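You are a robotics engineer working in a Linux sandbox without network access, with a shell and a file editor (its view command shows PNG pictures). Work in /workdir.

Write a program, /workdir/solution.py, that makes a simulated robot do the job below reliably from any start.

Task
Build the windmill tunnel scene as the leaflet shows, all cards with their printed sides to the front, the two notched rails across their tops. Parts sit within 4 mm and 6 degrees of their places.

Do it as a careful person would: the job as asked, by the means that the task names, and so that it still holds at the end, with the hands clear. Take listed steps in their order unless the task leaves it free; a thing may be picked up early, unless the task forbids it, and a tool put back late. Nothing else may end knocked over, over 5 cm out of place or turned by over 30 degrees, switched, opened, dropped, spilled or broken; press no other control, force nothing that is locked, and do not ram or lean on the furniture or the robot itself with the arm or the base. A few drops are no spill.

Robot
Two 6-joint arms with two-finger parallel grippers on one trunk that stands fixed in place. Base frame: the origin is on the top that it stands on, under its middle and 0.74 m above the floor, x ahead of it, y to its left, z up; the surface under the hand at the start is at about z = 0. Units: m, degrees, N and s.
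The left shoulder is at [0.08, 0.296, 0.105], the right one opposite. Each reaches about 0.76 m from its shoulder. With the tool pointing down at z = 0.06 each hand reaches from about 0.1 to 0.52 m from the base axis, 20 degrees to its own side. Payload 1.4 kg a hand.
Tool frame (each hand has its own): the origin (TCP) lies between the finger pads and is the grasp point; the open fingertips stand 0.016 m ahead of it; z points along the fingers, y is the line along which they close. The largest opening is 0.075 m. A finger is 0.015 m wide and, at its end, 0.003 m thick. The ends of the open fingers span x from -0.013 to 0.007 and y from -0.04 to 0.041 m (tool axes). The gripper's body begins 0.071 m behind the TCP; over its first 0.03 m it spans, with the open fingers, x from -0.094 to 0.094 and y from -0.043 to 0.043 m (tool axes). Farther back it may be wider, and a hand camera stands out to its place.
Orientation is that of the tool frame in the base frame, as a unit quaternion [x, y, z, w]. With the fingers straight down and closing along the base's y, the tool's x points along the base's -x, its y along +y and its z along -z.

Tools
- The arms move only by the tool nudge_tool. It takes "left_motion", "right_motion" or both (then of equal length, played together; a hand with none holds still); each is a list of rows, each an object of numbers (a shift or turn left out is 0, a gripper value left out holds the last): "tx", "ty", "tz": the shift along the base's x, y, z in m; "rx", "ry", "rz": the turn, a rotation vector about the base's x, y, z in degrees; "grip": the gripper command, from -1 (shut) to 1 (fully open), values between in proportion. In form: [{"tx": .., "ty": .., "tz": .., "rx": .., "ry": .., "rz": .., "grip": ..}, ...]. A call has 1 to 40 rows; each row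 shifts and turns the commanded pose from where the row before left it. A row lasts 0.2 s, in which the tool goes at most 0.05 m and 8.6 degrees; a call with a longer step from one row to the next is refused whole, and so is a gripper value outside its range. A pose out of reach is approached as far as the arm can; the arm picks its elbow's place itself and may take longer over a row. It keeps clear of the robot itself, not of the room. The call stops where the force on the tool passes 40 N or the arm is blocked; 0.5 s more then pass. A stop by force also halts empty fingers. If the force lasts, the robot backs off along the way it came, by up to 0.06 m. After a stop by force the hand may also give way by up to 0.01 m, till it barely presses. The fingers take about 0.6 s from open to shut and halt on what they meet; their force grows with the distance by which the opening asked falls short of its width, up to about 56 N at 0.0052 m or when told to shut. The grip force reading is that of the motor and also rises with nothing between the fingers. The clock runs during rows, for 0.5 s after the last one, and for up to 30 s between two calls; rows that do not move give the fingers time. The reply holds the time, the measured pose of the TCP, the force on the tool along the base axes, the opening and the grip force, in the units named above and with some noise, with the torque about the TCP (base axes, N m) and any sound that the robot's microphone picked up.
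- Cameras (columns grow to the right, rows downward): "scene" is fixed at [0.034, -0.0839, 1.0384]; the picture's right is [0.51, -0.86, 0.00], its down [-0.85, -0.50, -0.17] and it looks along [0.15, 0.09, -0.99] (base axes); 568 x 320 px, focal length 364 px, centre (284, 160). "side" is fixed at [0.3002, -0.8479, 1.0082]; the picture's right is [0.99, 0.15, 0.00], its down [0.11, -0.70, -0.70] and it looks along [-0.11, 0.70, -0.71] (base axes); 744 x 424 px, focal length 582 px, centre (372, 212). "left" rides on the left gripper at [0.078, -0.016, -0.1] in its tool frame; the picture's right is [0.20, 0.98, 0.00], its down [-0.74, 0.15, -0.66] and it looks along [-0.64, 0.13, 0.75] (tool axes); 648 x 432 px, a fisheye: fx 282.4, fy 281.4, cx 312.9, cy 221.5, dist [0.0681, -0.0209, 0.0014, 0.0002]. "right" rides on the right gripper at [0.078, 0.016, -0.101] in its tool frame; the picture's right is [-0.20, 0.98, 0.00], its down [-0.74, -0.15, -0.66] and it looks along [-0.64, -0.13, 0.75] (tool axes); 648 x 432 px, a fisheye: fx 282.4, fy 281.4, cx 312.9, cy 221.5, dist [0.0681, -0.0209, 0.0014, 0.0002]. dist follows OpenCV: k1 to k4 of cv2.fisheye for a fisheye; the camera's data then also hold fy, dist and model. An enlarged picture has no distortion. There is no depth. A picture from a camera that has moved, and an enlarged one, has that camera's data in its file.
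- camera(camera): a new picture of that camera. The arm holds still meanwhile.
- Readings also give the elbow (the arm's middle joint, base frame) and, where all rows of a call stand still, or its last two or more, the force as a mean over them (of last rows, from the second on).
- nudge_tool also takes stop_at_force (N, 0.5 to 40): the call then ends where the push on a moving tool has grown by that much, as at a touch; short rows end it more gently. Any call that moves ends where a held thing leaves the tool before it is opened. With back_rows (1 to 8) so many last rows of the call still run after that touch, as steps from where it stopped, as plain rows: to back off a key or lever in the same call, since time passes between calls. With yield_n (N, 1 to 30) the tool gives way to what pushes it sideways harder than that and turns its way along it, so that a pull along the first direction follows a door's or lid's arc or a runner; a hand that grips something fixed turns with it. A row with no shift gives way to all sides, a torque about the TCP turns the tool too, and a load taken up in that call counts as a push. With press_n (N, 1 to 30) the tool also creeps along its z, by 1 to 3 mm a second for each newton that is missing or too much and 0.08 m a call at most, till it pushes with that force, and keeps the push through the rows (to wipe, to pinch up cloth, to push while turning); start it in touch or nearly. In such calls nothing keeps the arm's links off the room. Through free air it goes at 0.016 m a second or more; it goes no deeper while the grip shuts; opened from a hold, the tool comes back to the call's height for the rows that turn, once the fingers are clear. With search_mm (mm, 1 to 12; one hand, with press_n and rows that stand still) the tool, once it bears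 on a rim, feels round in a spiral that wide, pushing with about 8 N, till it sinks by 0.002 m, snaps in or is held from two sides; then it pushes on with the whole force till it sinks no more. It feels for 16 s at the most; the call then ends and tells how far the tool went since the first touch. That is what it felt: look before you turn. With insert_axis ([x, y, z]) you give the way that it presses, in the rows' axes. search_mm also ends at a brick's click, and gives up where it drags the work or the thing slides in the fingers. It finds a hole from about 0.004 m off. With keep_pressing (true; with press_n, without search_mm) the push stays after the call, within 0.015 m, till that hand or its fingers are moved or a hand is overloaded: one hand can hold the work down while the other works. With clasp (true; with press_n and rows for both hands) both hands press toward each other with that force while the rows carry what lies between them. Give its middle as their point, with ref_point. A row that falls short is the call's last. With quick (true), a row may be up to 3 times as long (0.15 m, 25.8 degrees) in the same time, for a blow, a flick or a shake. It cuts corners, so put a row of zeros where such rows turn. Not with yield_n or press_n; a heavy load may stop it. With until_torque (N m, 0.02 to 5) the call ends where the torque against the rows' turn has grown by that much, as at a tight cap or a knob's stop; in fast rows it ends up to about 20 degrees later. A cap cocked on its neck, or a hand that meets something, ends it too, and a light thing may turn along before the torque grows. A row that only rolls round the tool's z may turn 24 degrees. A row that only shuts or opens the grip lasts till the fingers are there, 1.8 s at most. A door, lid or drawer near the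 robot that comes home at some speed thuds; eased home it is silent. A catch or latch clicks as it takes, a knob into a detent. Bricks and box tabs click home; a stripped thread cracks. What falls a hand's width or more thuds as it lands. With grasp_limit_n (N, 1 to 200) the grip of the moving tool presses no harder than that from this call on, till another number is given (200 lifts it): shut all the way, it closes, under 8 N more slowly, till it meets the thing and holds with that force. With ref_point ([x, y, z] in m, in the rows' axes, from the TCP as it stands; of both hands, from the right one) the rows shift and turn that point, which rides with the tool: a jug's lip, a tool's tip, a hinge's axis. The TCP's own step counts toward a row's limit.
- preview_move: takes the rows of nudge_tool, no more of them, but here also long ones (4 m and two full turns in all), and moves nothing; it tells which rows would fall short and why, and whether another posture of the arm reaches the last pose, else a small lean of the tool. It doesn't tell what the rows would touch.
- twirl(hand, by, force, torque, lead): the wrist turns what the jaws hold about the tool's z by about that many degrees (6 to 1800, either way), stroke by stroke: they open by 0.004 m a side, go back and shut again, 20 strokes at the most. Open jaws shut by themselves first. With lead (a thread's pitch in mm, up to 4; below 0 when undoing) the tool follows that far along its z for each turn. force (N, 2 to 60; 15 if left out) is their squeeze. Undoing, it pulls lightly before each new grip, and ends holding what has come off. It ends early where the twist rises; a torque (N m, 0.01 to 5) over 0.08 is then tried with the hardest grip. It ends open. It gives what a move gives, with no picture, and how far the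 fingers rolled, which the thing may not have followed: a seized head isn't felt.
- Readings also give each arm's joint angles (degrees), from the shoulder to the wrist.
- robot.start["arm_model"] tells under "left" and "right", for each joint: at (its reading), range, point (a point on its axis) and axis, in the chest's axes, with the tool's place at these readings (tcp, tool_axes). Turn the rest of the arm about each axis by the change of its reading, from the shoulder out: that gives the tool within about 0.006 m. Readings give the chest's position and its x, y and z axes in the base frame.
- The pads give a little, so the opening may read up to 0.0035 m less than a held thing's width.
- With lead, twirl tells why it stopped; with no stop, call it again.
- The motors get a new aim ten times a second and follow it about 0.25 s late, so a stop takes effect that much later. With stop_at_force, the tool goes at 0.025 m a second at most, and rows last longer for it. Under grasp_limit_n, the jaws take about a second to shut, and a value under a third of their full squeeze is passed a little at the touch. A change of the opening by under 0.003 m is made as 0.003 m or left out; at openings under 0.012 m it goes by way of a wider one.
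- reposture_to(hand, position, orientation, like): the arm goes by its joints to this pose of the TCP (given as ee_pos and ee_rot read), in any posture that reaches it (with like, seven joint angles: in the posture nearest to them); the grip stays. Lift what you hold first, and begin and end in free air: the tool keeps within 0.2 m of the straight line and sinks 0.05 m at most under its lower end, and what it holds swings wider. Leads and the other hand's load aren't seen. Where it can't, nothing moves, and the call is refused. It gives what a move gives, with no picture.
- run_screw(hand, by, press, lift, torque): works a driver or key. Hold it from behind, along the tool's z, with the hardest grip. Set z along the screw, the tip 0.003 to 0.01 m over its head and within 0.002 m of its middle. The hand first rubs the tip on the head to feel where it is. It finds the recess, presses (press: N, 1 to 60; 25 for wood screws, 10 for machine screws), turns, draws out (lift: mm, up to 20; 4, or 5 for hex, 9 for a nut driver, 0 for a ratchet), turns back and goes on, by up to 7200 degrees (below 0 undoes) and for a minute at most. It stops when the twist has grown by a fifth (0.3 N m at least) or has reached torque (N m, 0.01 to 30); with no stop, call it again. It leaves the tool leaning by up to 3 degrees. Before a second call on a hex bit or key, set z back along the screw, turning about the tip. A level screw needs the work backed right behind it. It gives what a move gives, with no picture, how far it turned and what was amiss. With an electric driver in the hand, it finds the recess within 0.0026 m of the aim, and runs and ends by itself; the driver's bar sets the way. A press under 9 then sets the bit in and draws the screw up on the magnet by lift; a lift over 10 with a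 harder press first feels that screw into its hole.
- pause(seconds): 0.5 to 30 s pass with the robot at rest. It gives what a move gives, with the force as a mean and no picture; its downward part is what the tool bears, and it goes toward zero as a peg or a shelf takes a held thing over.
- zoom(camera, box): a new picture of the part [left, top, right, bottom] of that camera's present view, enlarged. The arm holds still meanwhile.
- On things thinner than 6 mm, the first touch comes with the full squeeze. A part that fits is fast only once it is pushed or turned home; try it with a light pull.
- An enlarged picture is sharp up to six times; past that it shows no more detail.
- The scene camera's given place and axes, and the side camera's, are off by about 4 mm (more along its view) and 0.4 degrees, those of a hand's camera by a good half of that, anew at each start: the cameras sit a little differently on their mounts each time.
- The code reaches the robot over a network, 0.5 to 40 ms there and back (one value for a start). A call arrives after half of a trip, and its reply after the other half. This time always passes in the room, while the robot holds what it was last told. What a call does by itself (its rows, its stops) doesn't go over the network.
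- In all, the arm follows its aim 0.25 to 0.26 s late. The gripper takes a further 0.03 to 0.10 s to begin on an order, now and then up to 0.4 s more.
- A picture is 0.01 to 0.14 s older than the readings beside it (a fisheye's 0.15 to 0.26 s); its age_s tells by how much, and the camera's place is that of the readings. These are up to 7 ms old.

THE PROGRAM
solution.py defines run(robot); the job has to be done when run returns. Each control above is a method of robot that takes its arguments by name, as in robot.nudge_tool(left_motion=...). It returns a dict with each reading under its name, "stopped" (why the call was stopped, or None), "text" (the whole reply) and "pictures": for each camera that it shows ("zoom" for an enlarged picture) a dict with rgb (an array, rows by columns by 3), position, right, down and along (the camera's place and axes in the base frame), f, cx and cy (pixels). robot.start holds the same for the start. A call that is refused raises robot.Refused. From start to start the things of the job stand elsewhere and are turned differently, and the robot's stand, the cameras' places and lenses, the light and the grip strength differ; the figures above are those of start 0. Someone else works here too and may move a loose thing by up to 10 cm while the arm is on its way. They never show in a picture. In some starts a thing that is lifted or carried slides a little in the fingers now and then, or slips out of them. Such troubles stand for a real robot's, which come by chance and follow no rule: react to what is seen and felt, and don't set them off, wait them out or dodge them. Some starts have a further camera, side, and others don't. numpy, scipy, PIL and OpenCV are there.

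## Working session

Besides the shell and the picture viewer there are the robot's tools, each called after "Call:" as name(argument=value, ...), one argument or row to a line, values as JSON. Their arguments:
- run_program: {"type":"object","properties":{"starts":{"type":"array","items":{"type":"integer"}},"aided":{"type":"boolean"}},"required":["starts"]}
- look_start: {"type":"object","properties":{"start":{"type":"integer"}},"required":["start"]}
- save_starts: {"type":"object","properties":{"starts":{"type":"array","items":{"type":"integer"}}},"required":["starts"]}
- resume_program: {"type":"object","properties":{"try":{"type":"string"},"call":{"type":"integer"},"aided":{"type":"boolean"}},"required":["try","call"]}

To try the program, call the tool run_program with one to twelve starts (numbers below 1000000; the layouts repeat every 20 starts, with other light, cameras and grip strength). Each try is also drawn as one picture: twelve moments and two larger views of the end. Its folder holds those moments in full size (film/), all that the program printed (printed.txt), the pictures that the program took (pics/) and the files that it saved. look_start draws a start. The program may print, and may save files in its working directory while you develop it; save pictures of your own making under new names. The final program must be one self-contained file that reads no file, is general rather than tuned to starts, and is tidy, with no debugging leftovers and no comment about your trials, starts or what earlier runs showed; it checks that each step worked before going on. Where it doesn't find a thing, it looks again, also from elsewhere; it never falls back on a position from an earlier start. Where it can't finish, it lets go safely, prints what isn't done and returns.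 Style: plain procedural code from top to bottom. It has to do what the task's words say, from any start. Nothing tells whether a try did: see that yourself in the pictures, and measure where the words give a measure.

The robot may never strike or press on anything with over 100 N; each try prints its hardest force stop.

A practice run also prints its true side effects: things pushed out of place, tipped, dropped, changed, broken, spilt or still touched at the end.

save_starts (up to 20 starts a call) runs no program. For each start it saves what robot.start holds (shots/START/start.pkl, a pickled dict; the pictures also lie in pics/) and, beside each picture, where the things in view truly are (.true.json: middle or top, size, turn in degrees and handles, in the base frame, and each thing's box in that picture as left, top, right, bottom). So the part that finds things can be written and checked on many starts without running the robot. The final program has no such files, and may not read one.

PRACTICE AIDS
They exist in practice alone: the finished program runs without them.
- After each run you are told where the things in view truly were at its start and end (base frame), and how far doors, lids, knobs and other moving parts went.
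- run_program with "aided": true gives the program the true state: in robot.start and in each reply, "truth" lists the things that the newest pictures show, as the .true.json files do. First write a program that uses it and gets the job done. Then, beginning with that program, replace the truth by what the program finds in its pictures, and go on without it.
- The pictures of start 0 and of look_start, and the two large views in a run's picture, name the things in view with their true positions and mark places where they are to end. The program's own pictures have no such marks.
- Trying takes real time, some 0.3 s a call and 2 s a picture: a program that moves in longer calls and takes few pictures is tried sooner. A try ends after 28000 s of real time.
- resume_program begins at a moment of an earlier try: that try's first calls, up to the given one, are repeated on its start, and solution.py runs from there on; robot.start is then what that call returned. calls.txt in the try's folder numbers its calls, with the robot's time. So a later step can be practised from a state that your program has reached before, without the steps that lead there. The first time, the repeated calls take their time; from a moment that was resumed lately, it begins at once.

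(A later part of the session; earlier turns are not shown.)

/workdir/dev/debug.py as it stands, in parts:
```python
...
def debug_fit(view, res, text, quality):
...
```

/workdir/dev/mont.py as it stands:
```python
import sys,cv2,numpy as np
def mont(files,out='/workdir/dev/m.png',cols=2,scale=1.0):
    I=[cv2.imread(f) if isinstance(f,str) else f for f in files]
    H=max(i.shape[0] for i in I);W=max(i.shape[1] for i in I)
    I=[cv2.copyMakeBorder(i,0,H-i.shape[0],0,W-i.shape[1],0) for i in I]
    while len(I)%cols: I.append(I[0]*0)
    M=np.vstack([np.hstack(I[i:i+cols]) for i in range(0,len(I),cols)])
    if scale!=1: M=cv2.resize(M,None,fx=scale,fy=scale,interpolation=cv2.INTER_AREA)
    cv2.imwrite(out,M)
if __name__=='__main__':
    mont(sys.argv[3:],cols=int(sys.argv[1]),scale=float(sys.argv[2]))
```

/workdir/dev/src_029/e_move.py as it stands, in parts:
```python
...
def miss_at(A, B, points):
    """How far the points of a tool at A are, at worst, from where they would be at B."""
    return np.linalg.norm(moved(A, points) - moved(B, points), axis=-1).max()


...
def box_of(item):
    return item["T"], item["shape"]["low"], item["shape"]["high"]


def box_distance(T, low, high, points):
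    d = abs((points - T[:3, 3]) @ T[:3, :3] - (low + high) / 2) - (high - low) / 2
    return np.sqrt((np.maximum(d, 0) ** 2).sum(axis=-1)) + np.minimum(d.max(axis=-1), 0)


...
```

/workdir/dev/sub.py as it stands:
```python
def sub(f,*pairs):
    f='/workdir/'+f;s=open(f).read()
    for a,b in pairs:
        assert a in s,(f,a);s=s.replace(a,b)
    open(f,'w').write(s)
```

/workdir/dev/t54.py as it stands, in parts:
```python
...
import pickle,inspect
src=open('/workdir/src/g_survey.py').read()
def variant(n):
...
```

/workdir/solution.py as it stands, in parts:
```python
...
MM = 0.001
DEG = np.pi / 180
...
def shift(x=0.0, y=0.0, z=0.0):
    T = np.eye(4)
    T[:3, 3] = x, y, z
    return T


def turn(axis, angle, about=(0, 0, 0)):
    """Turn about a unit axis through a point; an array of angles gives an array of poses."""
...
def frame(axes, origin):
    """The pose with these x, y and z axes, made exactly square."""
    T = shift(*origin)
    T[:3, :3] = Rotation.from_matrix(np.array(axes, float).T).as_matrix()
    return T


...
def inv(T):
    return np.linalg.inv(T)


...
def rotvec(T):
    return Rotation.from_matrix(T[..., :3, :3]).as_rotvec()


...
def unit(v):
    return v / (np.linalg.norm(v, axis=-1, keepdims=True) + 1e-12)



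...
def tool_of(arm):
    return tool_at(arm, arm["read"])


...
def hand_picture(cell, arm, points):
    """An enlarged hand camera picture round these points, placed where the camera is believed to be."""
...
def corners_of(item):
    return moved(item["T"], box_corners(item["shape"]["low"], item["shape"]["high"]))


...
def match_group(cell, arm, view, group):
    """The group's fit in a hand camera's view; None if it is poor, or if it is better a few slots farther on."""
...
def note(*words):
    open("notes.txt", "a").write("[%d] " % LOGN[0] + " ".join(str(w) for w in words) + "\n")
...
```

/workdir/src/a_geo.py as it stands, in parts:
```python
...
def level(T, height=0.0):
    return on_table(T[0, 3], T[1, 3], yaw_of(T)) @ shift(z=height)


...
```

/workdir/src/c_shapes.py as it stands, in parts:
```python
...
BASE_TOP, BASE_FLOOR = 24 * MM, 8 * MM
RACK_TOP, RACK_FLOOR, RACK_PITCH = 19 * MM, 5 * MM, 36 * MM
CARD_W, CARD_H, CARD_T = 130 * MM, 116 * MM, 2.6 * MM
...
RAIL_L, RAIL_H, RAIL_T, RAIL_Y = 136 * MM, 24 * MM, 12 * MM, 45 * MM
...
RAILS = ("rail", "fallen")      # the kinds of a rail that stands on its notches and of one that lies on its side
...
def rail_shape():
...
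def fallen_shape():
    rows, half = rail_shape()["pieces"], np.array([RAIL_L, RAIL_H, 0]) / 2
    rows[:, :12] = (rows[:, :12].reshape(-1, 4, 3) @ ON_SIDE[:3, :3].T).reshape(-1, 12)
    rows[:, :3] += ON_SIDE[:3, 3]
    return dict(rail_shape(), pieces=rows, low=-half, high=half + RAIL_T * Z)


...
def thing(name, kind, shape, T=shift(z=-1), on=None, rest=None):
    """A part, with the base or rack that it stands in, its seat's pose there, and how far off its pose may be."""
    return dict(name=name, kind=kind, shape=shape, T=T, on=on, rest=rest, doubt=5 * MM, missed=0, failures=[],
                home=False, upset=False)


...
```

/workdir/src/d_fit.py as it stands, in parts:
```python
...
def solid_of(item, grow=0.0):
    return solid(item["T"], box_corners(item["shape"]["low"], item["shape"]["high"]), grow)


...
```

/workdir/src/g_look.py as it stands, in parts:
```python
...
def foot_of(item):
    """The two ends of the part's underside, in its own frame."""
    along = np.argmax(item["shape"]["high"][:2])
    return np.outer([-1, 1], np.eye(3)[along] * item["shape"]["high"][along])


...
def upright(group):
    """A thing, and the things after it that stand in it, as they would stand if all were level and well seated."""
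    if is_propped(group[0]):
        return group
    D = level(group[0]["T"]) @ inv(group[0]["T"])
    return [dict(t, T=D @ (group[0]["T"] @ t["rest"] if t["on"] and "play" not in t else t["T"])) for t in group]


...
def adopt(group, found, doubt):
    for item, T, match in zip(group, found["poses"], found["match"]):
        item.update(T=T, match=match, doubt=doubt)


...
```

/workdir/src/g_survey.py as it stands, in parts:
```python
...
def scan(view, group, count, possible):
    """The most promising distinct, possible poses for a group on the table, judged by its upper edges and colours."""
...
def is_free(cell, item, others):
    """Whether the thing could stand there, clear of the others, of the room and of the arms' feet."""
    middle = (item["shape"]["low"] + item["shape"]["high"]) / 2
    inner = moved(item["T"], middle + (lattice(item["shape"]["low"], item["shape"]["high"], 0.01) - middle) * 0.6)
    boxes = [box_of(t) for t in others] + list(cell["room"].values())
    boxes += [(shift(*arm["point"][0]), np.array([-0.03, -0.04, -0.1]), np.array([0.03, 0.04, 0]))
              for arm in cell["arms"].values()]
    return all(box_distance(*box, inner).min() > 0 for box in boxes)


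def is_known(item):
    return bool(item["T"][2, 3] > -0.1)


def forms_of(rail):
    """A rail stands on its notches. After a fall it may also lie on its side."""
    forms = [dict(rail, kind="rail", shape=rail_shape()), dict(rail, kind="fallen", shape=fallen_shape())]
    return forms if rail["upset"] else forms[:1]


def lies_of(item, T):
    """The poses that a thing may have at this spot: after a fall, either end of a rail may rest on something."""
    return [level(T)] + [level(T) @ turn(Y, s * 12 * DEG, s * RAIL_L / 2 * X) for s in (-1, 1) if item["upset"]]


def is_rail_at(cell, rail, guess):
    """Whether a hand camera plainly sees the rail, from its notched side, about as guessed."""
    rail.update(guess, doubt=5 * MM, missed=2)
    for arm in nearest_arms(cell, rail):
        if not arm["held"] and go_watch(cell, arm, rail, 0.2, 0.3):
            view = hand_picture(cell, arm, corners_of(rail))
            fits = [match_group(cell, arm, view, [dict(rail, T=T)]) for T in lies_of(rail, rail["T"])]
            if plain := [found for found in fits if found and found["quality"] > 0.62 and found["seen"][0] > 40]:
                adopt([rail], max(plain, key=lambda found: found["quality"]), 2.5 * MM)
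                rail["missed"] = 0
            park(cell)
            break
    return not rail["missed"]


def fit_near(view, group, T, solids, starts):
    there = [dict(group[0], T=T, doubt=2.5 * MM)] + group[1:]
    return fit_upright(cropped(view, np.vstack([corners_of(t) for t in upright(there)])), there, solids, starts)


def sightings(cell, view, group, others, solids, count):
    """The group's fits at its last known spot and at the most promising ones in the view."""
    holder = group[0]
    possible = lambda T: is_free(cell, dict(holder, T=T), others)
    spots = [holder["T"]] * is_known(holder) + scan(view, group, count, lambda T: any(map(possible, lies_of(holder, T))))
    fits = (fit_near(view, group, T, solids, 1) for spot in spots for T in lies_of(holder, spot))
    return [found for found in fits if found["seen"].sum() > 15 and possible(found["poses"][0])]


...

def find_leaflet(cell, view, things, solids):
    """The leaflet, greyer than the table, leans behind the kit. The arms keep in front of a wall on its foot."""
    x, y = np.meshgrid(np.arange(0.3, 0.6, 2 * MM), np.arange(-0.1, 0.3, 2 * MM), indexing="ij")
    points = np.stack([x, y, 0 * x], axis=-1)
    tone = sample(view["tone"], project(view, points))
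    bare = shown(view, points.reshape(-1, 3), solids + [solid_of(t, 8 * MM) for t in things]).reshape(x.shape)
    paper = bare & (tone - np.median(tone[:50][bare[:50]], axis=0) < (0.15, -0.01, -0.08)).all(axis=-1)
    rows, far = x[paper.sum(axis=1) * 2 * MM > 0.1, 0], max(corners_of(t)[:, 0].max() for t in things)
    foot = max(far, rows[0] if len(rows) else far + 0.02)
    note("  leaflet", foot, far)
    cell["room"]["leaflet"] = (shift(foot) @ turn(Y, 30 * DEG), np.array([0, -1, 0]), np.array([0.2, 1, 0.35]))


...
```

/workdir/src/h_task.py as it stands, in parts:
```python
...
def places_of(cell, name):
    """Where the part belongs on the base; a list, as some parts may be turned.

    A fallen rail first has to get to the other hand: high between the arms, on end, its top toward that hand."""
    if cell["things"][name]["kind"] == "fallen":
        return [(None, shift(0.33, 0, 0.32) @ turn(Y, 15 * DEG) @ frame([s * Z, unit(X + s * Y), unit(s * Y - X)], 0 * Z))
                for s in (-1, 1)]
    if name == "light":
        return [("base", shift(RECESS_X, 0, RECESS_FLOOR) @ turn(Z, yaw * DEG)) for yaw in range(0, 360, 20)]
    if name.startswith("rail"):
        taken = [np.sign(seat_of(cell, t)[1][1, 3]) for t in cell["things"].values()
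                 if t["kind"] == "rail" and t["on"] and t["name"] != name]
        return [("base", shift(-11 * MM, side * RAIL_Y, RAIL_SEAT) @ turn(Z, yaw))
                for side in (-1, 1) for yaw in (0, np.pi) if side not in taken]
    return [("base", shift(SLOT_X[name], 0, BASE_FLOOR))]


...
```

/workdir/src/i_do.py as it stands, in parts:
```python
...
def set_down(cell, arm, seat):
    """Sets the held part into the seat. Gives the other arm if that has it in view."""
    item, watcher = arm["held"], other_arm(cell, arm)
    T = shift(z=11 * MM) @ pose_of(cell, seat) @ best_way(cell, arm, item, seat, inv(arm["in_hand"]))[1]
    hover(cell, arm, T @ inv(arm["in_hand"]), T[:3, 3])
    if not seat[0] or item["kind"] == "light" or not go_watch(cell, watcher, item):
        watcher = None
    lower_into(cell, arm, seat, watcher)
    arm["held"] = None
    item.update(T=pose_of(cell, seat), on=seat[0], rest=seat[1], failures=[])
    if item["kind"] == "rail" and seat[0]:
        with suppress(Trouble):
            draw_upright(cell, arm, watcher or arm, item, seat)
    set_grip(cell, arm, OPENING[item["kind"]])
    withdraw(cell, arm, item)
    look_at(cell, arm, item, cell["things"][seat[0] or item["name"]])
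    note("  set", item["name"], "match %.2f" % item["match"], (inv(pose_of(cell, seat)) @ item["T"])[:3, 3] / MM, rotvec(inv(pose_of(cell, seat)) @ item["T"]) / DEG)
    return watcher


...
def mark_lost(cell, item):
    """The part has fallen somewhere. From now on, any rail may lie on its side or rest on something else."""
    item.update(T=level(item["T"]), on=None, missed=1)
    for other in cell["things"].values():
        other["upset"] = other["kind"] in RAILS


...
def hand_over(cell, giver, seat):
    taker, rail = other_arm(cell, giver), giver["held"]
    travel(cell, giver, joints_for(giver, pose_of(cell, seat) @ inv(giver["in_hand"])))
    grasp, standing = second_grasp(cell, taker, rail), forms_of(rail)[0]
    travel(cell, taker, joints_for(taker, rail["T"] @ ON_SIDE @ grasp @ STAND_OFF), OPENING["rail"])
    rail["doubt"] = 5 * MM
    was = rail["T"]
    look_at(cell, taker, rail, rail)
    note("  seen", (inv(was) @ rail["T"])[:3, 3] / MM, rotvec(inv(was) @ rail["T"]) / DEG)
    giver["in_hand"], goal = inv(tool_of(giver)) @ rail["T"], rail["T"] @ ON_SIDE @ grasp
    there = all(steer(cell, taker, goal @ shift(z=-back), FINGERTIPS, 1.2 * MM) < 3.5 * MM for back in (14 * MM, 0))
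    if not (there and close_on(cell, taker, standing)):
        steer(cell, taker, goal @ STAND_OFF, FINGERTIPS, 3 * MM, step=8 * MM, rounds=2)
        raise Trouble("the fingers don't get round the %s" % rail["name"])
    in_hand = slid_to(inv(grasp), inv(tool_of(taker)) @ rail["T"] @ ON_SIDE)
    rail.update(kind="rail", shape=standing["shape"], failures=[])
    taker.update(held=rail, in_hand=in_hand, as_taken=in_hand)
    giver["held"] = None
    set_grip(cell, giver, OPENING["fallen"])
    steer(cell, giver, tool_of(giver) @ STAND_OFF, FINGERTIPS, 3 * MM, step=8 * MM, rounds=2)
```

```bash
cd /workdir; for s in 124 64 1 7; do echo "=== $s"; awk '/== rail 1/{f=1} f' runs/034_start$s/notes.txt | grep -E "INJECT|SETBACK|==|rails|over -|seen \[|took|found|cut short|strained|align|left |slid" | grep -v title | cut -c1-210; done
```

```text
=== 124
[61] == rail 1 left merit -1.1 0.0 base [-11.  45.] [-0.2  0.  -1. ] [ 0.   0.  16.7]
[63]   found rail 1 0.86 [ 0.9 -0.5  0.6]
[63] took rail 1 opening 10.7
[63] INJECT rail 1 roll [246.4 321.9  12. ] [0.5 0.4 0.8]
[63] SETBACK the rail 1 was let go for the test
[64]   rails [('fallen', '26.9', array([259.4, 330.8]), 128), ('fallen', '26.4', array([258.7, 328.6]), 127), ('fallen', '26.2', array([259.6, 330.6]), 128), ('fallen', '25.7', array([260.1, 332.3]), 128), ('fa
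[66] == rail 1 left merit -1.2 0.0 None [330.   0.] [ 0.  0. -1.] [44.  0.  3.]
[67]   found rail 1 0.77 [ 0.2 -0.1 -1.2]
[67] took rail 1 opening 22.9
[67]   over -0.4253021390012472 [ 0.1  0.  -1. ] [-22.    0.   16.1] [-1.   0.  -0.1] [ 48.5 -27.7 125.6  -0.6  91.2   9.5]
[68]   seen [-5.9 -2.8 -4.7] [-5.3  0.6 -0.2]
[68] took rail 1 opening 11.1
[68] == rail 1 right merit -2.6 -2.1 None [150.   0.] [ 0.1  0.  -1. ] [-23.    0.   15.3]
[70]   left 1.8
[71] == rail 1 left merit -1.1 0.0 base [-11.  45.] [-0.2  0.  -1. ] [ 0.   0.  16.7]
[73]   found rail 1 0.77 [ 1.1 -0.3  0.2]
[73] took rail 1 opening 10.7
[76]   left -0.6
[81] == rail 2 left merit -3.6 0.0 base [-11. -45.] [-0.6  0.  -0.8] [22.   0.  19.5]
[83]   found rail 2 0.82 [ 0.6  0.1 -0.7]
[83] took rail 2 opening 11.5
[83] INJECT none
[86]   left -0.5
[97]   left -2.3
=== 64
[61] == rail 1 left merit -1.1 0.0 base [-11.  45.] [-0.2  0.  -1. ] [ 0.   0.  16.7]
[63]   found rail 1 0.85 [-0.6  1.1  0.5]
[63] took rail 1 opening 10.8
[63] INJECT rail 1 roll [247.9 327.1  12. ] [0.5 0.3 0.8]
[63] SETBACK the rail 1 was let go for the test
[64]   rails [('fallen', '27.4', array([263.5, 333.5]), 123), ('fallen', '26.5', array([263.6, 333. ]), 123), ('fallen', '26.4', array([264. , 334.5]), 123), ('fallen', '26.1', array([263.5, 333.6]), 124), ('fa
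[66] == rail 1 left merit -1.2 0.0 None [330.   0.] [ 0.  0. -1.] [44.  0.  3.]
[67]   found rail 1 0.77 [-1.7  0.5 -1.7]
[67] took rail 1 opening 23.0
[67]   over -0.42387432528708857 [ 0.1  0.  -1. ] [-22.    0.   16.1] [-1.   0.  -0.1] [ 49.4 -27.2 122.2   2.2  92.3   8.6]
[68]   seen [-6.  -2.6 -0.1] [-1.8  0.9 -0. ]
[68] took rail 1 opening 10.8
[68] == rail 1 right merit -2.6 -2.1 None [150.   0.] [ 0.1  0.  -1. ] [-20.9   0.   16. ]
[70]   left 1.4
[71] == rail 1 left merit -1.1 0.0 base [-11.  45.] [-0.2  0.  -1. ] [ 0.   0.  16.7]
[73]   found rail 1 0.78 [ 1.7 -0.   1.1]
[73] took rail 1 opening 10.8
[76]   left -0.2
[79] == rail 2 left merit -3.6 0.0 base [-11. -45.] [-0.6  0.  -0.8] [22.   0.  19.5]
[81]   found rail 2 0.81 [ 0.2 -1.2 -0.1]
[81] took rail 2 opening 11.2
[81] INJECT none
[81] cut short: stopped in row 10 (left hand): the held thing left the tool; the commanded pose is now the measured one []
[81] SETBACK the rail 2 has slipped out of the hand
[82]   rails [('fallen', '36.8', array([225.1, 464.1]), -68), ('fallen', '36.7', array([225., 464.]), -68), ('fallen', '36.1', array([225. , 463.2]), -69), ('fallen', '21.5', array([233.4, 444.9]), -69), ('fall
[84] == rail 2 left merit -1.4 0.0 None [330.   0.] [ 0.  0. -1.] [44.  0.  3.]
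[85]   found rail 2 0.72 [ 0.2 -0.4  0.4]
[85] took rail 2 opening 23.0
[85]   over -0.42884748752676205 [ 0.1  0.  -1. ] [-22.    0.   16.1] [-1.   0.  -0.1] [ 48.8 -27.9 124.9  -0.3  91.8   9. ]
[86]   seen [-4.4  2.4 -1.9] [-0.8  1.   3.3]
[86] took rail 2 opening 11.2
[86] == rail 2 right merit -2.8 -2.2 None [150.   0.] [ 0.1  0.  -1. ] [-21.7   0.   15.4]
[88]   left 2.6
[89] == rail 2 left merit -1.2 0.0 base [-11. -45.] [-0.3  0.  -1. ] [ 0.   0.  17.3]
[91]   found rail 2 0.80 [ 0.7  0.1 -0. ]
[91] took rail 2 opening 10.8
[94]   left -1.4
[102]   left -1.5
=== 1
[61] == rail 1 left merit -1.2 0.0 base [-11.  45.] [-0.2  0.  -1. ] [ 0.   0.  16.7]
[63]   found rail 1 0.86 [2.7 1.3 1.2]
[63] took rail 1 opening 10.9
[63] INJECT none
[66]   left -0.9
[70] == rail 2 left merit -3.7 0.0 base [-11. -45.] [ 0.1  0.  -1. ] [22.   0.  16.1]
[72]   found rail 2 0.82 [ 1.5  2.7 -1.1]
[72] took rail 2 opening 10.9
[72] INJECT rail 2 roll [178.4 329.8  12. ] [ 0.6 -0.2  0.8]
[72] SETBACK the rail 2 was let go for the test
[73]   rails [('fallen', '23.6', array([194.6, 324.7]), 75), ('fallen', '22.9', array([193.7, 322.8]), 75), ('fallen', '22.7', array([193.1, 322.2]), 75), ('fallen', '20.3', array([194.1, 325.3]), 76), ('fallen
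[75] == rail 2 left merit -1.4 0.0 None [330.   0.] [-0.2  0.  -1. ] [22.   0.   4.2]
[76]   found rail 2 0.82 [ 0.4  0.7 -0.3]
[76] took rail 2 opening 23.1
[76]   over -0.6753200867293461 [ 0.2  0.  -1. ] [-22.    0.   16.7] [-1.   0.  -0.2] [ 55.7 -34.4 131.5 -12.  102.1  15.4]
[77]   seen [-5.7 -1.9 -1.4] [-1.7  0.3  0.2]
[77] took rail 2 opening 10.9
[77] == rail 2 right merit -2.6 -2.1 None [200. -75.] [ 0.2  0.  -1. ] [-21.4   0.   16.8]
[79]   left -0.2
[80] == rail 2 left merit -1.2 0.0 base [-11. -45.] [ 0.2  0.  -1. ] [ 0.   0.  16.7]
[82]   found rail 2 0.86 [0.3 0.1 1.5]
[82] took rail 2 opening 10.9
[85]   left -0.3
[93]   left -1.5
=== 7
[83] == rail 1 left merit -1.2 0.0 base [-11. -45.] [-0.3  0.  -1. ] [ 0.   0.  17.3]
[85]   found rail 1 0.86 [-0.2  0.5  0.3]
[85] took rail 1 opening 10.9
[85] INJECT rail 1 prop [233.7 233.5  30. ] [0. 0. 1.]
[85] SETBACK the rail 1 was let go for the test
[86]   rails [('rail', '28.0', array([232.4, 233.5]), 178), ('rail', '13.6', array([251.5, 230.5]), 0), ('rail', '13.1', array([259.9, 235.6]), 173), ('rail', '11.3', array([465.7,  95.1]), 83), ('rail', '11.2'
[88] == rail 1 left merit -1.8 0.0 base [-11. -45.] [-0.5  0.  -0.9] [ 0.  0. 19.]
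[90]   found rail 1 0.79 [2.9 0.3 0. ]
[90] took rail 1 opening 10.9
[93]   left 0.3
[98] == rail 2 left merit -1.7 0.0 base [-11.  45.] [-0.3  0.  -1. ] [ 0.   0.  17.3]
[100]   found rail 2 0.79 [-0.3 -1.2  0.4]
[100] took rail 2 opening 10.9
[100] INJECT rail 2 roll [212.  248.2  12. ] [ 0.6 -0.1  0.8]
[100] SETBACK the rail 2 was let go for the test
[101]   rails [('fallen', '31.4', array([230.8, 246.9]), 85), ('fallen', '31.2', array([231.4, 247.6]), 85), ('fallen', '31.1', array([231.5, 247.9]), 85), ('fallen', '28.8', array([231.5, 247.8]), 85), ('falle
[103] == rail 2 left merit -1.1 0.0 None [330.   0.] [ 0.  0. -1.] [44.  0.  3.]
[104]   found rail 2 0.72 [-0.4 -0.8 -1.4]
[104] took rail 2 opening 23.1
[104]   over -0.42855811939027455 [ 0.1  0.  -1. ] [-22.    0.   16.1] [-1.   0.  -0.1] [ 50.3 -26.5 125.   -1.1  94.6  12.3]
[105]   seen [-0.8  1.   1.5] [-1.9  0.9 -1.1]
[105] took rail 2 opening 10.9
[105] == rail 2 right merit -2.9 -2.4 None [150.   0.] [ 0.1  0.  -1. ] [-22.8   0.   16.3]
[107]   left 2.6
[108] == rail 2 left merit -1.3 0.0 base [-11.  45.] [-0.3  0.  -0.9] [ 0.   0.  17.9]
[110]   found rail 2 0.82 [ 0.4  1.6 -0.4]
[110] took rail 2 opening 10.9
[113]   left -0.7
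[124]   left -1.5
[130]   left -0.0
```

```bash
cd /workdir; grep -h -A1 "over -" runs/034_start*/notes.txt | grep quality; python3 dev/mont.py 4 0.55 runs/034_start124/fit065.jpg runs/034_start124/fit067.jpg runs/034_start124/fit068.jpg runs/034_start64/fit068.jpg runs/034_start64/fit083.jpg runs/034_start64/fit086.jpg runs/034_start7/fit087.jpg runs/034_start7/fit105.jpg
```

```text
[77]   quality 0.90 rail 2
[68]   quality 0.91 rail 1
[68]   quality 0.90 rail 1
[86]   quality 0.78 rail 2
[105]   quality 0.85 rail 2
```

View /workdir/dev/m.png

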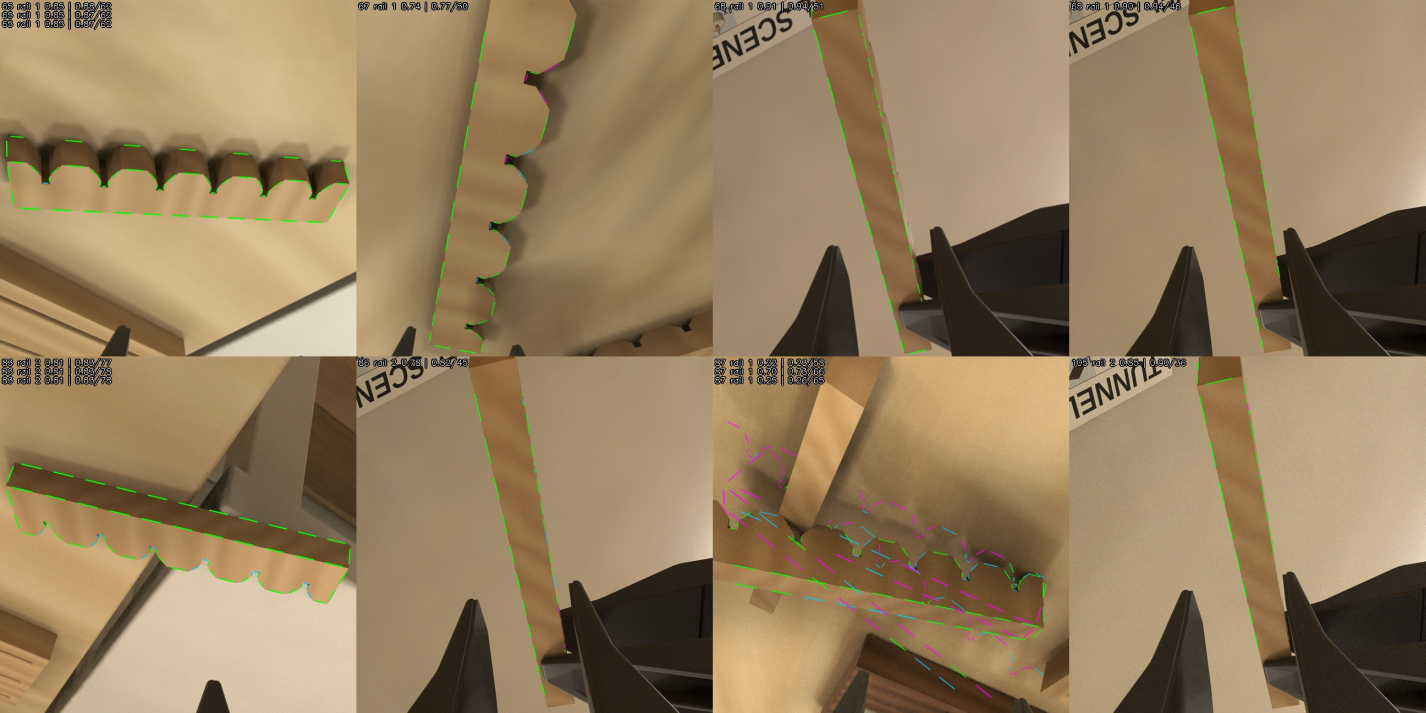

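```bash
cd /workdir; dev/r.sh <<'EOF'
import os; os.chdir('/workdir')
from sub import sub
sub('src/i_do.py',('''    was = rail["T"]
''',''),('''    note("  seen", (inv(was) @ rail["T"])[:3, 3] / MM, rotvec(inv(was) @ rail["T"]) / DEG)
''','''    note("  seen", (inv(tool_of(giver) @ giver["in_hand"]) @ rail["T"])[:3, 3] / MM, rotvec(inv(tool_of(giver) @ giver["in_hand"]) @ rail["T"]) / DEG)
'''))
sub('src/g_survey.py',('''            view = hand_picture(cell, arm, corners_of(rail))
            fits = [match_group(cell, arm, view, [dict(rail, T=T)]) for T in lies_of(rail, rail["T"])]
''','''            lies = [dict(rail, T=T) for T in lies_of(rail, rail["T"])]
            view = hand_picture(cell, arm, np.vstack([corners_of(lie) for lie in lies]))
            fits = [match_group(cell, arm, view, [lie]) for lie in lies]
'''),
('''    spots = [holder["T"]] * is_known(holder) + scan(view, group, count, lambda T: any(map(possible, lies_of(holder, T))))
''','''    spots = scan(view, group, count, lambda spot: any(possible(T) for T in lies_of(holder, spot)))
    spots = [holder["T"]] * is_known(holder) + spots
'''))
sub('src/h_task.py',('''        return [(None, shift(0.33, 0, 0.32) @ turn(Y, 15 * DEG) @ frame([s * Z, unit(X + s * Y), unit(s * Y - X)], 0 * Z))
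                for s in (-1, 1)]
''','''        meeting = shift(0.33, 0, 0.32) @ turn(Y, 15 * DEG)
        return [(None, meeting @ frame([s * Z, unit(X + s * Y), unit(s * Y - X)], 0 * Z)) for s in (-1, 1)]
'''))
EOF
python3 dev/final.py; cp solution.py dev/solution_035.py; rm -rf dev/src_035; cp -r src dev/src_035; diff dev/solution_029.py solution.py | grep -c '^[<>]'
```

```text
undefined: set()
never used: {'_', 'run'}
keys never read: {'mast'}
1984 lines; longer than 120: 0 longest 120
205
```

Call:
run_program(
  starts=[144,164,184,204,244,304],
)

```text
start 144: the program ran to its end; ended at 1062 s after 705 calls; force stops 0; side effects: none; picture: runs/035_start144/film.png
truly, at the start (base frame, m): slotted base middle [0.321, 0.136, 0.012], turned -83.0 degrees; cream arch card middle [0.434, 0.36, 0.063], turned -93.0 degrees; pink tulip card middle [0.361, -0.087, 0.063], turned -86.0 degrees; yellow fence card middle [0.363, 0.364, 0.063], turned -93.0 degrees; green tree card middle [0.397, -0.084, 0.063], turned -86.0 degrees; red windmill card middle [0.325, -0.09, 0.063], turned -86.0 degrees; blue sky card middle [0.399, 0.362, 0.063], turned -93.0 degrees; white title card middle [0.288, -0.092, 0.023], turned -86.0 degrees; battery tea light middle [0.133, 0.023, 0.018], turned 49.0 degrees; notched top rail middle [0.145, 0.288, 0.012], turned -17.0 degrees; notched top rail middle [0.24, 0.323, 0.012], turned 35.0 degrees; spacing stick middle [0.36, -0.295, 0.007], turned 0.0 degrees; spacing stick middle [0.36, -0.24, 0.007], turned 0.0 degrees; letter d block middle [0.365, -0.367, 0.012], turned -90.0 degrees; letter t block middle [0.44, -0.367, 0.012], turned -90.0 degrees; letter n block middle [0.29, -0.367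, 0.012], turned -90.0 degrees
truly, at the end (base frame, m): slotted base middle [0.321, 0.136, 0.012], turned -83.0 degrees; cream arch card middle [0.255, 0.127, 0.066], turned -83.0 degrees; pink tulip card middle [0.277, 0.13, 0.066], turned -83.0 degrees; yellow fence card middle [0.299, 0.133, 0.066], turned -83.0 degrees; green tree card middle [0.321, 0.136, 0.066], turned -83.0 degrees; red windmill card middle [0.343, 0.139, 0.066], turned -83.0 degrees; blue sky card middle [0.365, 0.141, 0.066], turned -83.0 degrees; white title card middle [0.227, 0.124, 0.026], turned -83.0 degrees; battery tea light middle [0.402, 0.146, 0.033], turned -143.0 degrees; notched top rail middle [0.316, 0.09, 0.121], turned 97.0 degrees; notched top rail middle [0.304, 0.179, 0.121], turned 97.0 degrees; red clamp bar middle [0.238, -0.58, 0.005], turned -90.0 degrees; thumb nut middle [0.227, -0.43, 0.006], turned 90.0 degrees; brad tin middle [0.305, 0.705, 0.008], turned -80.0 degrees; letter e block middle [0.29, -0.435, 0.012], turned -90.0 degrees; fern stamp middle [0.305, 0.79, 0.009], turned -96.0 degrees
The scene is built.

start 164: the program ran to its end; ended at 913 s after 677 calls; force stops 0; side effects: none; picture: runs/035_start164/film.png
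truly, at the start (base frame, m): slotted base middle [0.321, 0.136, 0.012], turned -83.0 degrees; cream arch card middle [0.434, 0.36, 0.063], turned -93.0 degrees; pink tulip card middle [0.361, -0.087, 0.063], turned -86.0 degrees; yellow fence card middle [0.363, 0.364, 0.063], turned -93.0 degrees; green tree card middle [0.397, -0.084, 0.063], turned -86.0 degrees; red windmill card middle [0.325, -0.09, 0.063], turned -86.0 degrees; blue sky card middle [0.399, 0.362, 0.063], turned -93.0 degrees; white title card middle [0.288, -0.092, 0.023], turned -86.0 degrees; battery tea light middle [0.133, 0.023, 0.018], turned 49.0 degrees; notched top rail middle [0.145, 0.288, 0.012], turned -17.0 degrees; notched top rail middle [0.24, 0.323, 0.012], turned 35.0 degrees; spacing stick middle [0.36, -0.295, 0.007], turned 0.0 degrees; spacing stick middle [0.36, -0.24, 0.007], turned 0.0 degrees; letter d block middle [0.365, -0.367, 0.012], turned -90.0 degrees; letter t block middle [0.44, -0.367, 0.012], turned -90.0 degrees; letter n block middle [0.29, -0.367, 0.012], turned -90.0 degrees
truly, at the end (base frame, m): slotted base middle [0.321, 0.136, 0.012], turned -83.0 degrees; cream arch card middle [0.255, 0.127, 0.066], turned -83.0 degrees; pink tulip card middle [0.277, 0.13, 0.066], turned -83.0 degrees; yellow fence card middle [0.299, 0.133, 0.066], turned -83.0 degrees; green tree card middle [0.321, 0.136, 0.066], turned -83.0 degrees; red windmill card middle [0.342, 0.139, 0.066], turned -83.0 degrees; blue sky card middle [0.364, 0.142, 0.066], turned -83.0 degrees; white title card middle [0.227, 0.124, 0.026], turned -83.0 degrees; battery tea light middle [0.402, 0.146, 0.033], turned -143.0 degrees; notched top rail middle [0.316, 0.09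, 0.121], turned 98.0 degrees; notched top rail middle [0.304, 0.179, 0.121], turned 98.0 degrees; red clamp bar middle [0.238, -0.58, 0.005], turned -90.0 degrees; thumb nut middle [0.227, -0.43, 0.006], turned 90.0 degrees; brad tin middle [0.305, 0.705, 0.008], turned -80.0 degrees; letter e block middle [0.29, -0.435, 0.012], turned -90.0 degrees; fern stamp middle [0.305, 0.79, 0.009], turned -96.0 degrees
The scene is built.

start 184: the program ran to its end; ended at 892 s after 657 calls; force stops 0; side effects: none; picture: runs/035_start184/film.png
truly, at the start (base frame, m): slotted base middle [0.321, 0.136, 0.012], turned -83.0 degrees; cream arch card middle [0.434, 0.36, 0.063], turned -93.0 degrees; pink tulip card middle [0.361, -0.087, 0.063], turned -86.0 degrees; yellow fence card middle [0.363, 0.364, 0.063], turned -93.0 degrees; green tree card middle [0.397, -0.084, 0.063], turned -86.0 degrees; red windmill card middle [0.325, -0.09, 0.063], turned -86.0 degrees; blue sky card middle [0.399, 0.362, 0.063], turned -93.0 degrees; white title card middle [0.288, -0.092, 0.023], turned -86.0 degrees; battery tea light middle [0.133, 0.023, 0.018], turned 49.0 degrees; notched top rail middle [0.145, 0.288, 0.012], turned -17.0 degrees; notched top rail middle [0.24, 0.323, 0.012], turned 35.0 degrees; spacing stick middle [0.36, -0.295, 0.007], turned 0.0 degrees; spacing stick middle [0.36, -0.24, 0.007], turned 0.0 degrees; letter d block middle [0.365, -0.367, 0.012], turned -90.0 degrees; letter t block middle [0.44, -0.367, 0.012], turned -90.0 degrees; letter n block middle [0.29, -0.367, 0.012], turned -90.0 degrees
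truly, at the end (base frame, m): slotted base middle [0.321, 0.136, 0.012], turned -83.0 degrees; cream arch card middle [0.255, 0.127, 0.066], turned -83.0 degrees; pink tulip card middle [0.277, 0.13, 0.066], turned -83.0 degrees; yellow fence card middle [0.299, 0.133, 0.066], turned -83.0 degrees; green tree card middle [0.321, 0.136, 0.066], turned -83.0 degrees; red windmill card middle [0.343, 0.138, 0.066], turned -83.0 degrees; blue sky card middle [0.365, 0.141, 0.066], turned -83.0 degrees; white title card middle [0.227, 0.124, 0.026], turned -82.0 degrees; battery tea light middle [0.402, 0.146, 0.033], turned 177.0 degrees; notched top rail middle [0.316, 0.09, 0.121], turned 98.0 degrees; notched top rail middle [0.304, 0.179, 0.121], turned 97.0 degrees; red clamp bar middle [0.238, -0.58, 0.005], turned -90.0 degrees; thumb nut middle [0.227, -0.43, 0.006], turned 90.0 degrees; brad tin middle [0.305, 0.705, 0.008], turned -80.0 degrees; letter e block middle [0.29, -0.435, 0.012], turned -90.0 degrees; fern stamp middle [0.305, 0.79, 0.009], turned -96.0 degrees
The scene is built.

start 204: the program ran to its end; ended at 984 s after 711 calls; force stops 0; side effects: none; picture: runs/035_start204/film.png
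truly, at the start (base frame, m): slotted base middle [0.321, 0.136, 0.012], turned -83.0 degrees; cream arch card middle [0.434, 0.36, 0.063], turned -93.0 degrees; pink tulip card middle [0.361, -0.087, 0.063], turned -86.0 degrees; yellow fence card middle [0.363, 0.364, 0.063], turned -93.0 degrees; green tree card middle [0.397, -0.084, 0.063], turned -86.0 degrees; red windmill card middle [0.325, -0.09, 0.063], turned -86.0 degrees; blue sky card middle [0.399, 0.362, 0.063], turned -93.0 degrees; white title card middle [0.288, -0.092, 0.023], turned -86.0 degrees; battery tea light middle [0.133, 0.023, 0.018], turned 49.0 degrees; notched top rail middle [0.145, 0.288, 0.012], turned -17.0 degrees; notched top rail middle [0.24, 0.323, 0.012], turned 35.0 degrees; spacing stick middle [0.36, -0.295, 0.007], turned 0.0 degrees; spacing stick middle [0.36, -0.24, 0.007], turned 0.0 degrees; letter d block middle [0.365, -0.367, 0.012], turned -90.0 degrees; letter t block middle [0.44, -0.367, 0.012], turned -90.0 degrees; letter n block middle [0.29, -0.367, 0.012], turned -90.0 degrees
truly, at the end (base frame, m): slotted base middle [0.321, 0.136, 0.012], turned -83.0 degrees; cream arch card middle [0.255, 0.127, 0.066], turned -83.0 degrees; pink tulip card middle [0.277, 0.13, 0.066], turned -83.0 degrees; yellow fence card middle [0.299, 0.133, 0.066], turned -83.0 degrees; green tree card middle [0.321, 0.136, 0.066], turned -83.0 degrees; red windmill card middle [0.343, 0.139, 0.066], turned -83.0 degrees; blue sky card middle [0.365, 0.142, 0.066], turned -83.0 degrees; white title card middle [0.227, 0.124, 0.026], turned -83.0 degrees; battery tea light middle [0.402, 0.146, 0.033], turned -143.0 degrees; notched top rail middle [0.316, 0.09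, 0.121], turned 98.0 degrees; notched top rail middle [0.304, 0.179, 0.121], turned 98.0 degrees; red clamp bar middle [0.238, -0.58, 0.005], turned -90.0 degrees; thumb nut middle [0.227, -0.43, 0.006], turned 90.0 degrees; brad tin middle [0.305, 0.705, 0.008], turned -80.0 degrees; letter e block middle [0.29, -0.435, 0.012], turned -90.0 degrees; fern stamp middle [0.305, 0.79, 0.009], turned -96.0 degrees
The scene is built.

start 244: the program ran to its end; ended at 909 s after 660 calls; force stops 0; side effects: none; picture: runs/035_start244/film.png
truly, at the start (base frame, m): slotted base middle [0.321, 0.136, 0.012], turned -83.0 degrees; cream arch card middle [0.434, 0.36, 0.063], turned -93.0 degrees; pink tulip card middle [0.361, -0.087, 0.063], turned -86.0 degrees; yellow fence card middle [0.363, 0.364, 0.063], turned -93.0 degrees; green tree card middle [0.397, -0.084, 0.063], turned -86.0 degrees; red windmill card middle [0.325, -0.09, 0.063], turned -86.0 degrees; blue sky card middle [0.399, 0.362, 0.063], turned -93.0 degrees; white title card middle [0.288, -0.092, 0.023], turned -86.0 degrees; battery tea light middle [0.133, 0.023, 0.018], turned 49.0 degrees; notched top rail middle [0.145, 0.288, 0.012], turned -17.0 degrees; notched top rail middle [0.24, 0.323, 0.012], turned 35.0 degrees; spacing stick middle [0.36, -0.295, 0.007], turned 0.0 degrees; spacing stick middle [0.36, -0.24, 0.007], turned 0.0 degrees; letter d block middle [0.365, -0.367, 0.012], turned -90.0 degrees; letter t block middle [0.44, -0.367, 0.012], turned -90.0 degrees; letter n block middle [0.29, -0.367, 0.012], turned -90.0 degrees
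truly, at the end (base frame, m): slotted base middle [0.321, 0.136, 0.012], turned -83.0 degrees; cream arch card middle [0.255, 0.127, 0.066], turned -83.0 degrees; pink tulip card middle [0.277, 0.13, 0.066], turned -83.0 degrees; yellow fence card middle [0.299, 0.133, 0.066], turned -83.0 degrees; green tree card middle [0.321, 0.136, 0.066], turned -83.0 degrees; red windmill card middle [0.343, 0.139, 0.066], turned -83.0 degrees; blue sky card middle [0.364, 0.142, 0.066], turned -83.0 degrees; white title card middle [0.227, 0.124, 0.026], turned -83.0 degrees; battery tea light middle [0.402, 0.146, 0.033], turned -142.0 degrees; notched top rail middle [0.316, 0.09, 0.121], turned 98.0 degrees; notched top rail middle [0.304, 0.179, 0.121], turned 97.0 degrees; red clamp bar middle [0.238, -0.58, 0.005], turned -90.0 degrees; thumb nut middle [0.227, -0.43, 0.006], turned 90.0 degrees; brad tin middle [0.305, 0.705, 0.008], turned -80.0 degrees; letter e block middle [0.29, -0.435, 0.012], turned -90.0 degrees; fern stamp middle [0.305, 0.79, 0.009], turned -96.0 degrees
The scene is built.

start 304: the program ran to its end; ended at 919 s after 677 calls; force stops 0; side effects: none; picture: runs/035_start304/film.png
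truly, at the start (base frame, m): slotted base middle [0.321, 0.136, 0.012], turned -83.0 degrees; cream arch card middle [0.434, 0.36, 0.063], turned -93.0 degrees; pink tulip card middle [0.361, -0.087, 0.063], turned -86.0 degrees; yellow fence card middle [0.363, 0.364, 0.063], turned -93.0 degrees; green tree card middle [0.397, -0.084, 0.063], turned -86.0 degrees; red windmill card middle [0.325, -0.09, 0.063], turned -86.0 degrees; blue sky card middle [0.399, 0.362, 0.063], turned -93.0 degrees; white title card middle [0.288, -0.092, 0.023], turned -86.0 degrees; battery tea light middle [0.133, 0.023, 0.018], turned 49.0 degrees; notched top rail middle [0.145, 0.288, 0.012], turned -17.0 degrees; notched top rail middle [0.24, 0.323, 0.012], turned 35.0 degrees; spacing stick middle [0.36, -0.295, 0.007], turned 0.0 degrees; spacing stick middle [0.36, -0.24, 0.007], turned 0.0 degrees; letter d block middle [0.365, -0.367, 0.012], turned -90.0 degrees; letter t block middle [0.44, -0.367, 0.012], turned -90.0 degrees; letter n block middle [0.29, -0.367, 0.012], turned -90.0 degrees
truly, at the end (base frame, m): slotted base middle [0.321, 0.136, 0.012], turned -83.0 degrees; cream arch card middle [0.256, 0.127, 0.066], turned -83.0 degrees; pink tulip card middle [0.277, 0.13, 0.066], turned -83.0 degrees; yellow fence card middle [0.299, 0.133, 0.066], turned -83.0 degrees; green tree card middle [0.321, 0.135, 0.066], turned -83.0 degrees; red windmill card middle [0.343, 0.138, 0.066], turned -83.0 degrees; blue sky card middle [0.365, 0.141, 0.066], turned -83.0 degrees; white title card middle [0.227, 0.124, 0.026], turned -83.0 degrees; battery tea light middle [0.401, 0.146, 0.033], turned -143.0 degrees; notched top rail middle [0.316, 0.089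, 0.121], turned 97.0 degrees; notched top rail middle [0.304, 0.178, 0.121], turned 97.0 degrees; red clamp bar middle [0.238, -0.58, 0.005], turned -90.0 degrees; thumb nut middle [0.227, -0.43, 0.006], turned 90.0 degrees; brad tin middle [0.305, 0.705, 0.008], turned -80.0 degrees; letter e block middle [0.29, -0.435, 0.012], turned -90.0 degrees; fern stamp middle [0.305, 0.79, 0.009], turned -96.0 degrees
The scene is built.
```

```bash
cd /workdir; dev/r.sh <<'EOF'
import os; os.chdir('/workdir')
from sub import sub
sub('src/c_shapes.py',('''home=False, upset=False)''','''home=False, upset=False, perch=0.0)'''),
('''    """A part, with the base or rack that it stands in, its seat's pose there, and how far off its pose may be."""
''','''    """A part, with the base or rack that it stands in, its seat's pose there, and how far off its pose may be.

    It is upset once a fall may have left it anyhow; its perch is then the height of what it has landed on."""
'''))
sub('src/g_look.py',('''D = level(group[0]["T"]) @ inv''','''D = level(group[0]["T"], group[0]["perch"]) @ inv'''))
s=open('src/g_survey.py').read()
a,b=s.index('def forms_of'),s.index('def is_rail_at')
s=s[:a]+'''def forms_of(item):
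    """How a thing may be found: after a fall also on a rack, the base or the cards, and a rail also on its side."""
    shapes = dict(rail=rail_shape(), fallen=fallen_shape()) if item["kind"] in RAILS else {item["kind"]: item["shape"]}
    forms = [dict(item, kind=kind, shape=shape, perch=perch)
             for kind, shape in shapes.items() for perch in (0.0, RACK_TOP, BASE_TOP, BASE_FLOOR + CARD_H)]
    return forms if item["upset"] else forms[:1]


def lies_of(item, spot):
    """The poses that a thing may have at this spot: after a fall, either end of a rail may rest on something."""
    T, ends = level(spot, item["perch"]), (-1, 1) if item["upset"] and item["kind"] in RAILS else ()
    return [T] + [T @ turn(Y, end * 12 * DEG, end * RAIL_L / 2 * X) for end in ends]


'''+s[b:]
a,b=s.index('def sightings'),s.index('def find_leaflet')
s=s[:a]+'''def sightings(cell, view, group, others, solids):
    """The group's fits at its last known spot and at the most promising ones in the view."""
    holder, count = group[0], 16 if group[0]["kind"] in RAILS else 8
    possible = lambda T: is_free(cell, dict(holder, T=T), others)
    spots = scan(view, group, count, lambda spot: any(possible(T) for T in lies_of(holder, spot)))
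    spots = [holder["T"]] * is_known(holder) + spots
    fits = (fit_near(view, group, T, solids, 1) for spot in spots for T in lies_of(holder, spot))
    return [dict(f, form=holder) for f in fits if f["seen"].sum() > 15 and possible(f["poses"][0])]


def locate(cell, view, group, others, arms):
    """Looks for a group anywhere in the view, in which the other things and the arms' solids may hide some of it.

    Renews the group's poses, and gives whether it was found."""
    holder, solids = group[0], arms + [solid_of(t, 1 * MM) for t in others]
    fits = [f for form in forms_of(holder) for f in sightings(cell, view, [form] + group[1:], others, solids)]
    note("  locate", holder["name"], [(f["form"]["kind"], f["form"]["perch"], "%.2f/%d" % (f["quality"], f["seen"].sum()), (f["poses"][0][:2, 3] / MM).round().tolist()) for f in sorted(fits, key=lambda f: (0.4 - f["quality"]) * f["seen"].sum())[:5]])
    if not fits:
        return False
    if holder["kind"] in RAILS:                                     # from above, many a straight edge looks like one
        fits = sorted((f for f in fits if f["quality"] > 0.56), key=lambda f: (0.4 - f["quality"]) * f["seen"].sum())
        return any(is_rail_at(cell, holder, f["form"], f["poses"][0]) for f in fits[:6 if holder["upset"] else 3])
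    unmoved = lambda f: miss_at(f["poses"][0], holder["T"], foot_of(holder)) < 10 * MM
    best = max(fits, key=lambda f: f["quality"] + 0.05 * unmoved(f))
    found = fit_near(view, [best["form"]] + group[1:], best["poses"][0], solids, 5)
    debug_fit(view, found, holder["name"], found["quality"])
    if found["quality"] > 0.58:
        adopt(group, found, 5 * MM)
        holder["perch"] = best["form"]["perch"]
    return found["quality"] > 0.58


'''+s[b:]
open('src/g_survey.py','w').write(s)
sub('src/g_survey.py',
('''def is_rail_at(cell, rail, guess):
    """Whether a hand camera plainly sees the rail, from its notched side, about as guessed."""
    rail.update(guess, doubt=5 * MM, missed=2)
''','''def is_rail_at(cell, rail, form, spot):
    """Whether a hand camera, facing its broad side, plainly sees the rail in this form at about this spot."""
    rail.update(form, T=level(spot, form["perch"]), doubt=5 * MM, missed=2)
'''),
('''lies = [dict(rail, T=T) for T in lies_of(rail, rail["T"])]''','''lies = [dict(rail, T=T) for T in lies_of(rail, spot)]'''),
('''    """Whether the thing could stand there, clear of the others, of the room and of the arms' feet."""''',
 '''    """Whether the thing could stand there: borne up, and clear of the others, of the room and of the arms' feet."""'''),
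('''    boxes = [box_of(t) for t in others] + list(cell["room"].values())
''','''    boxes = [box_of(t) for t in others] + list(cell["room"].values())
    if item["perch"] and all(box_distance(*box_of(t), item["T"][:3, 3]) > 11 * MM for t in others):
        return False
'''))
sub('src/i_do.py',
('''rest=seat[1], failures=[])''','''rest=seat[1], perch=0.0, failures=[])'''),
('''    """The part has fallen somewhere. From now on, any rail may lie on its side or rest on something else."""
    item.update(T=level(item["T"]), on=None, missed=1)
    for other in cell["things"].values():
        other["upset"] = other["kind"] in RAILS
''','''    """The part has fallen somewhere, and may have knocked a rail over."""
    item.update(T=level(item["T"]), on=None, missed=1)
    for other in cell["things"].values():
        other["upset"] |= other is item or other["kind"] in RAILS
'''))
EOF
grep -n "level(" src/*.py | cut -c1-170; sed -n '/^def scan/,/^def is_free/p' src/g_survey.py | head -12
```

```text
src/a_geo.py:66:def level(T, height=0.0):
src/g_look.py:57:    D = level(group[0]["T"], group[0]["perch"]) @ inv(group[0]["T"])
src/g_survey.py:88:    T, ends = level(spot, item["perch"]), (-1, 1) if item["upset"] and item["kind"] in RAILS else ()
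src/g_survey.py:94:    rail.update(form, T=level(spot, form["perch"]), doubt=5 * MM, missed=2)
src/g_survey.py:199:            middle = level(card["T"])
src/g_tune.py:50:    first, guess = base["T"], level(base["T"])
src/h_task.py:44:    return item["on"], level(local, local[2, 3])
src/i_do.py:185:        if seat[0] and miss_at(level(pose_of(cell, seat)), level(item["T"]), foot_of(item)) < 6 * MM:
src/i_do.py:193:    item.update(T=level(item["T"]), on=None, missed=1)
def scan(view, group, count, possible):
    """The most promising distinct, possible poses for a group on the table, judged by its upper edges and colours."""
    marks, height = [], None
    for item in upright([dict(group[0], T=np.eye(4))] + group[1:]):
        rows, top = item["shape"]["pieces"], item["shape"]["high"][2]
        if height != (height := round(item["T"][2, 3] + top, 2)):
            plan = plan_view(view, height)
            edges = np.float32(edge_maps(plan, 4)[:, ::2, ::2])
        rows = rows[(rows[:, 2] > top - 1.5 * MM) & (abs(rows[:, 5]) < 0.1 * MM)]
        marks += [(p, edges, d) for p, d in zip(moved(item["T"], rows[:, :3]), rows[:, 3:6] @ item["T"][:3, :3].T)]
        if item["kind"] == "rail":                                  # edges that run on past its ends count against it
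            beyond, against = RAIL_L / 2 + np.linspace(8, 40, 5) * MM, -edges
```

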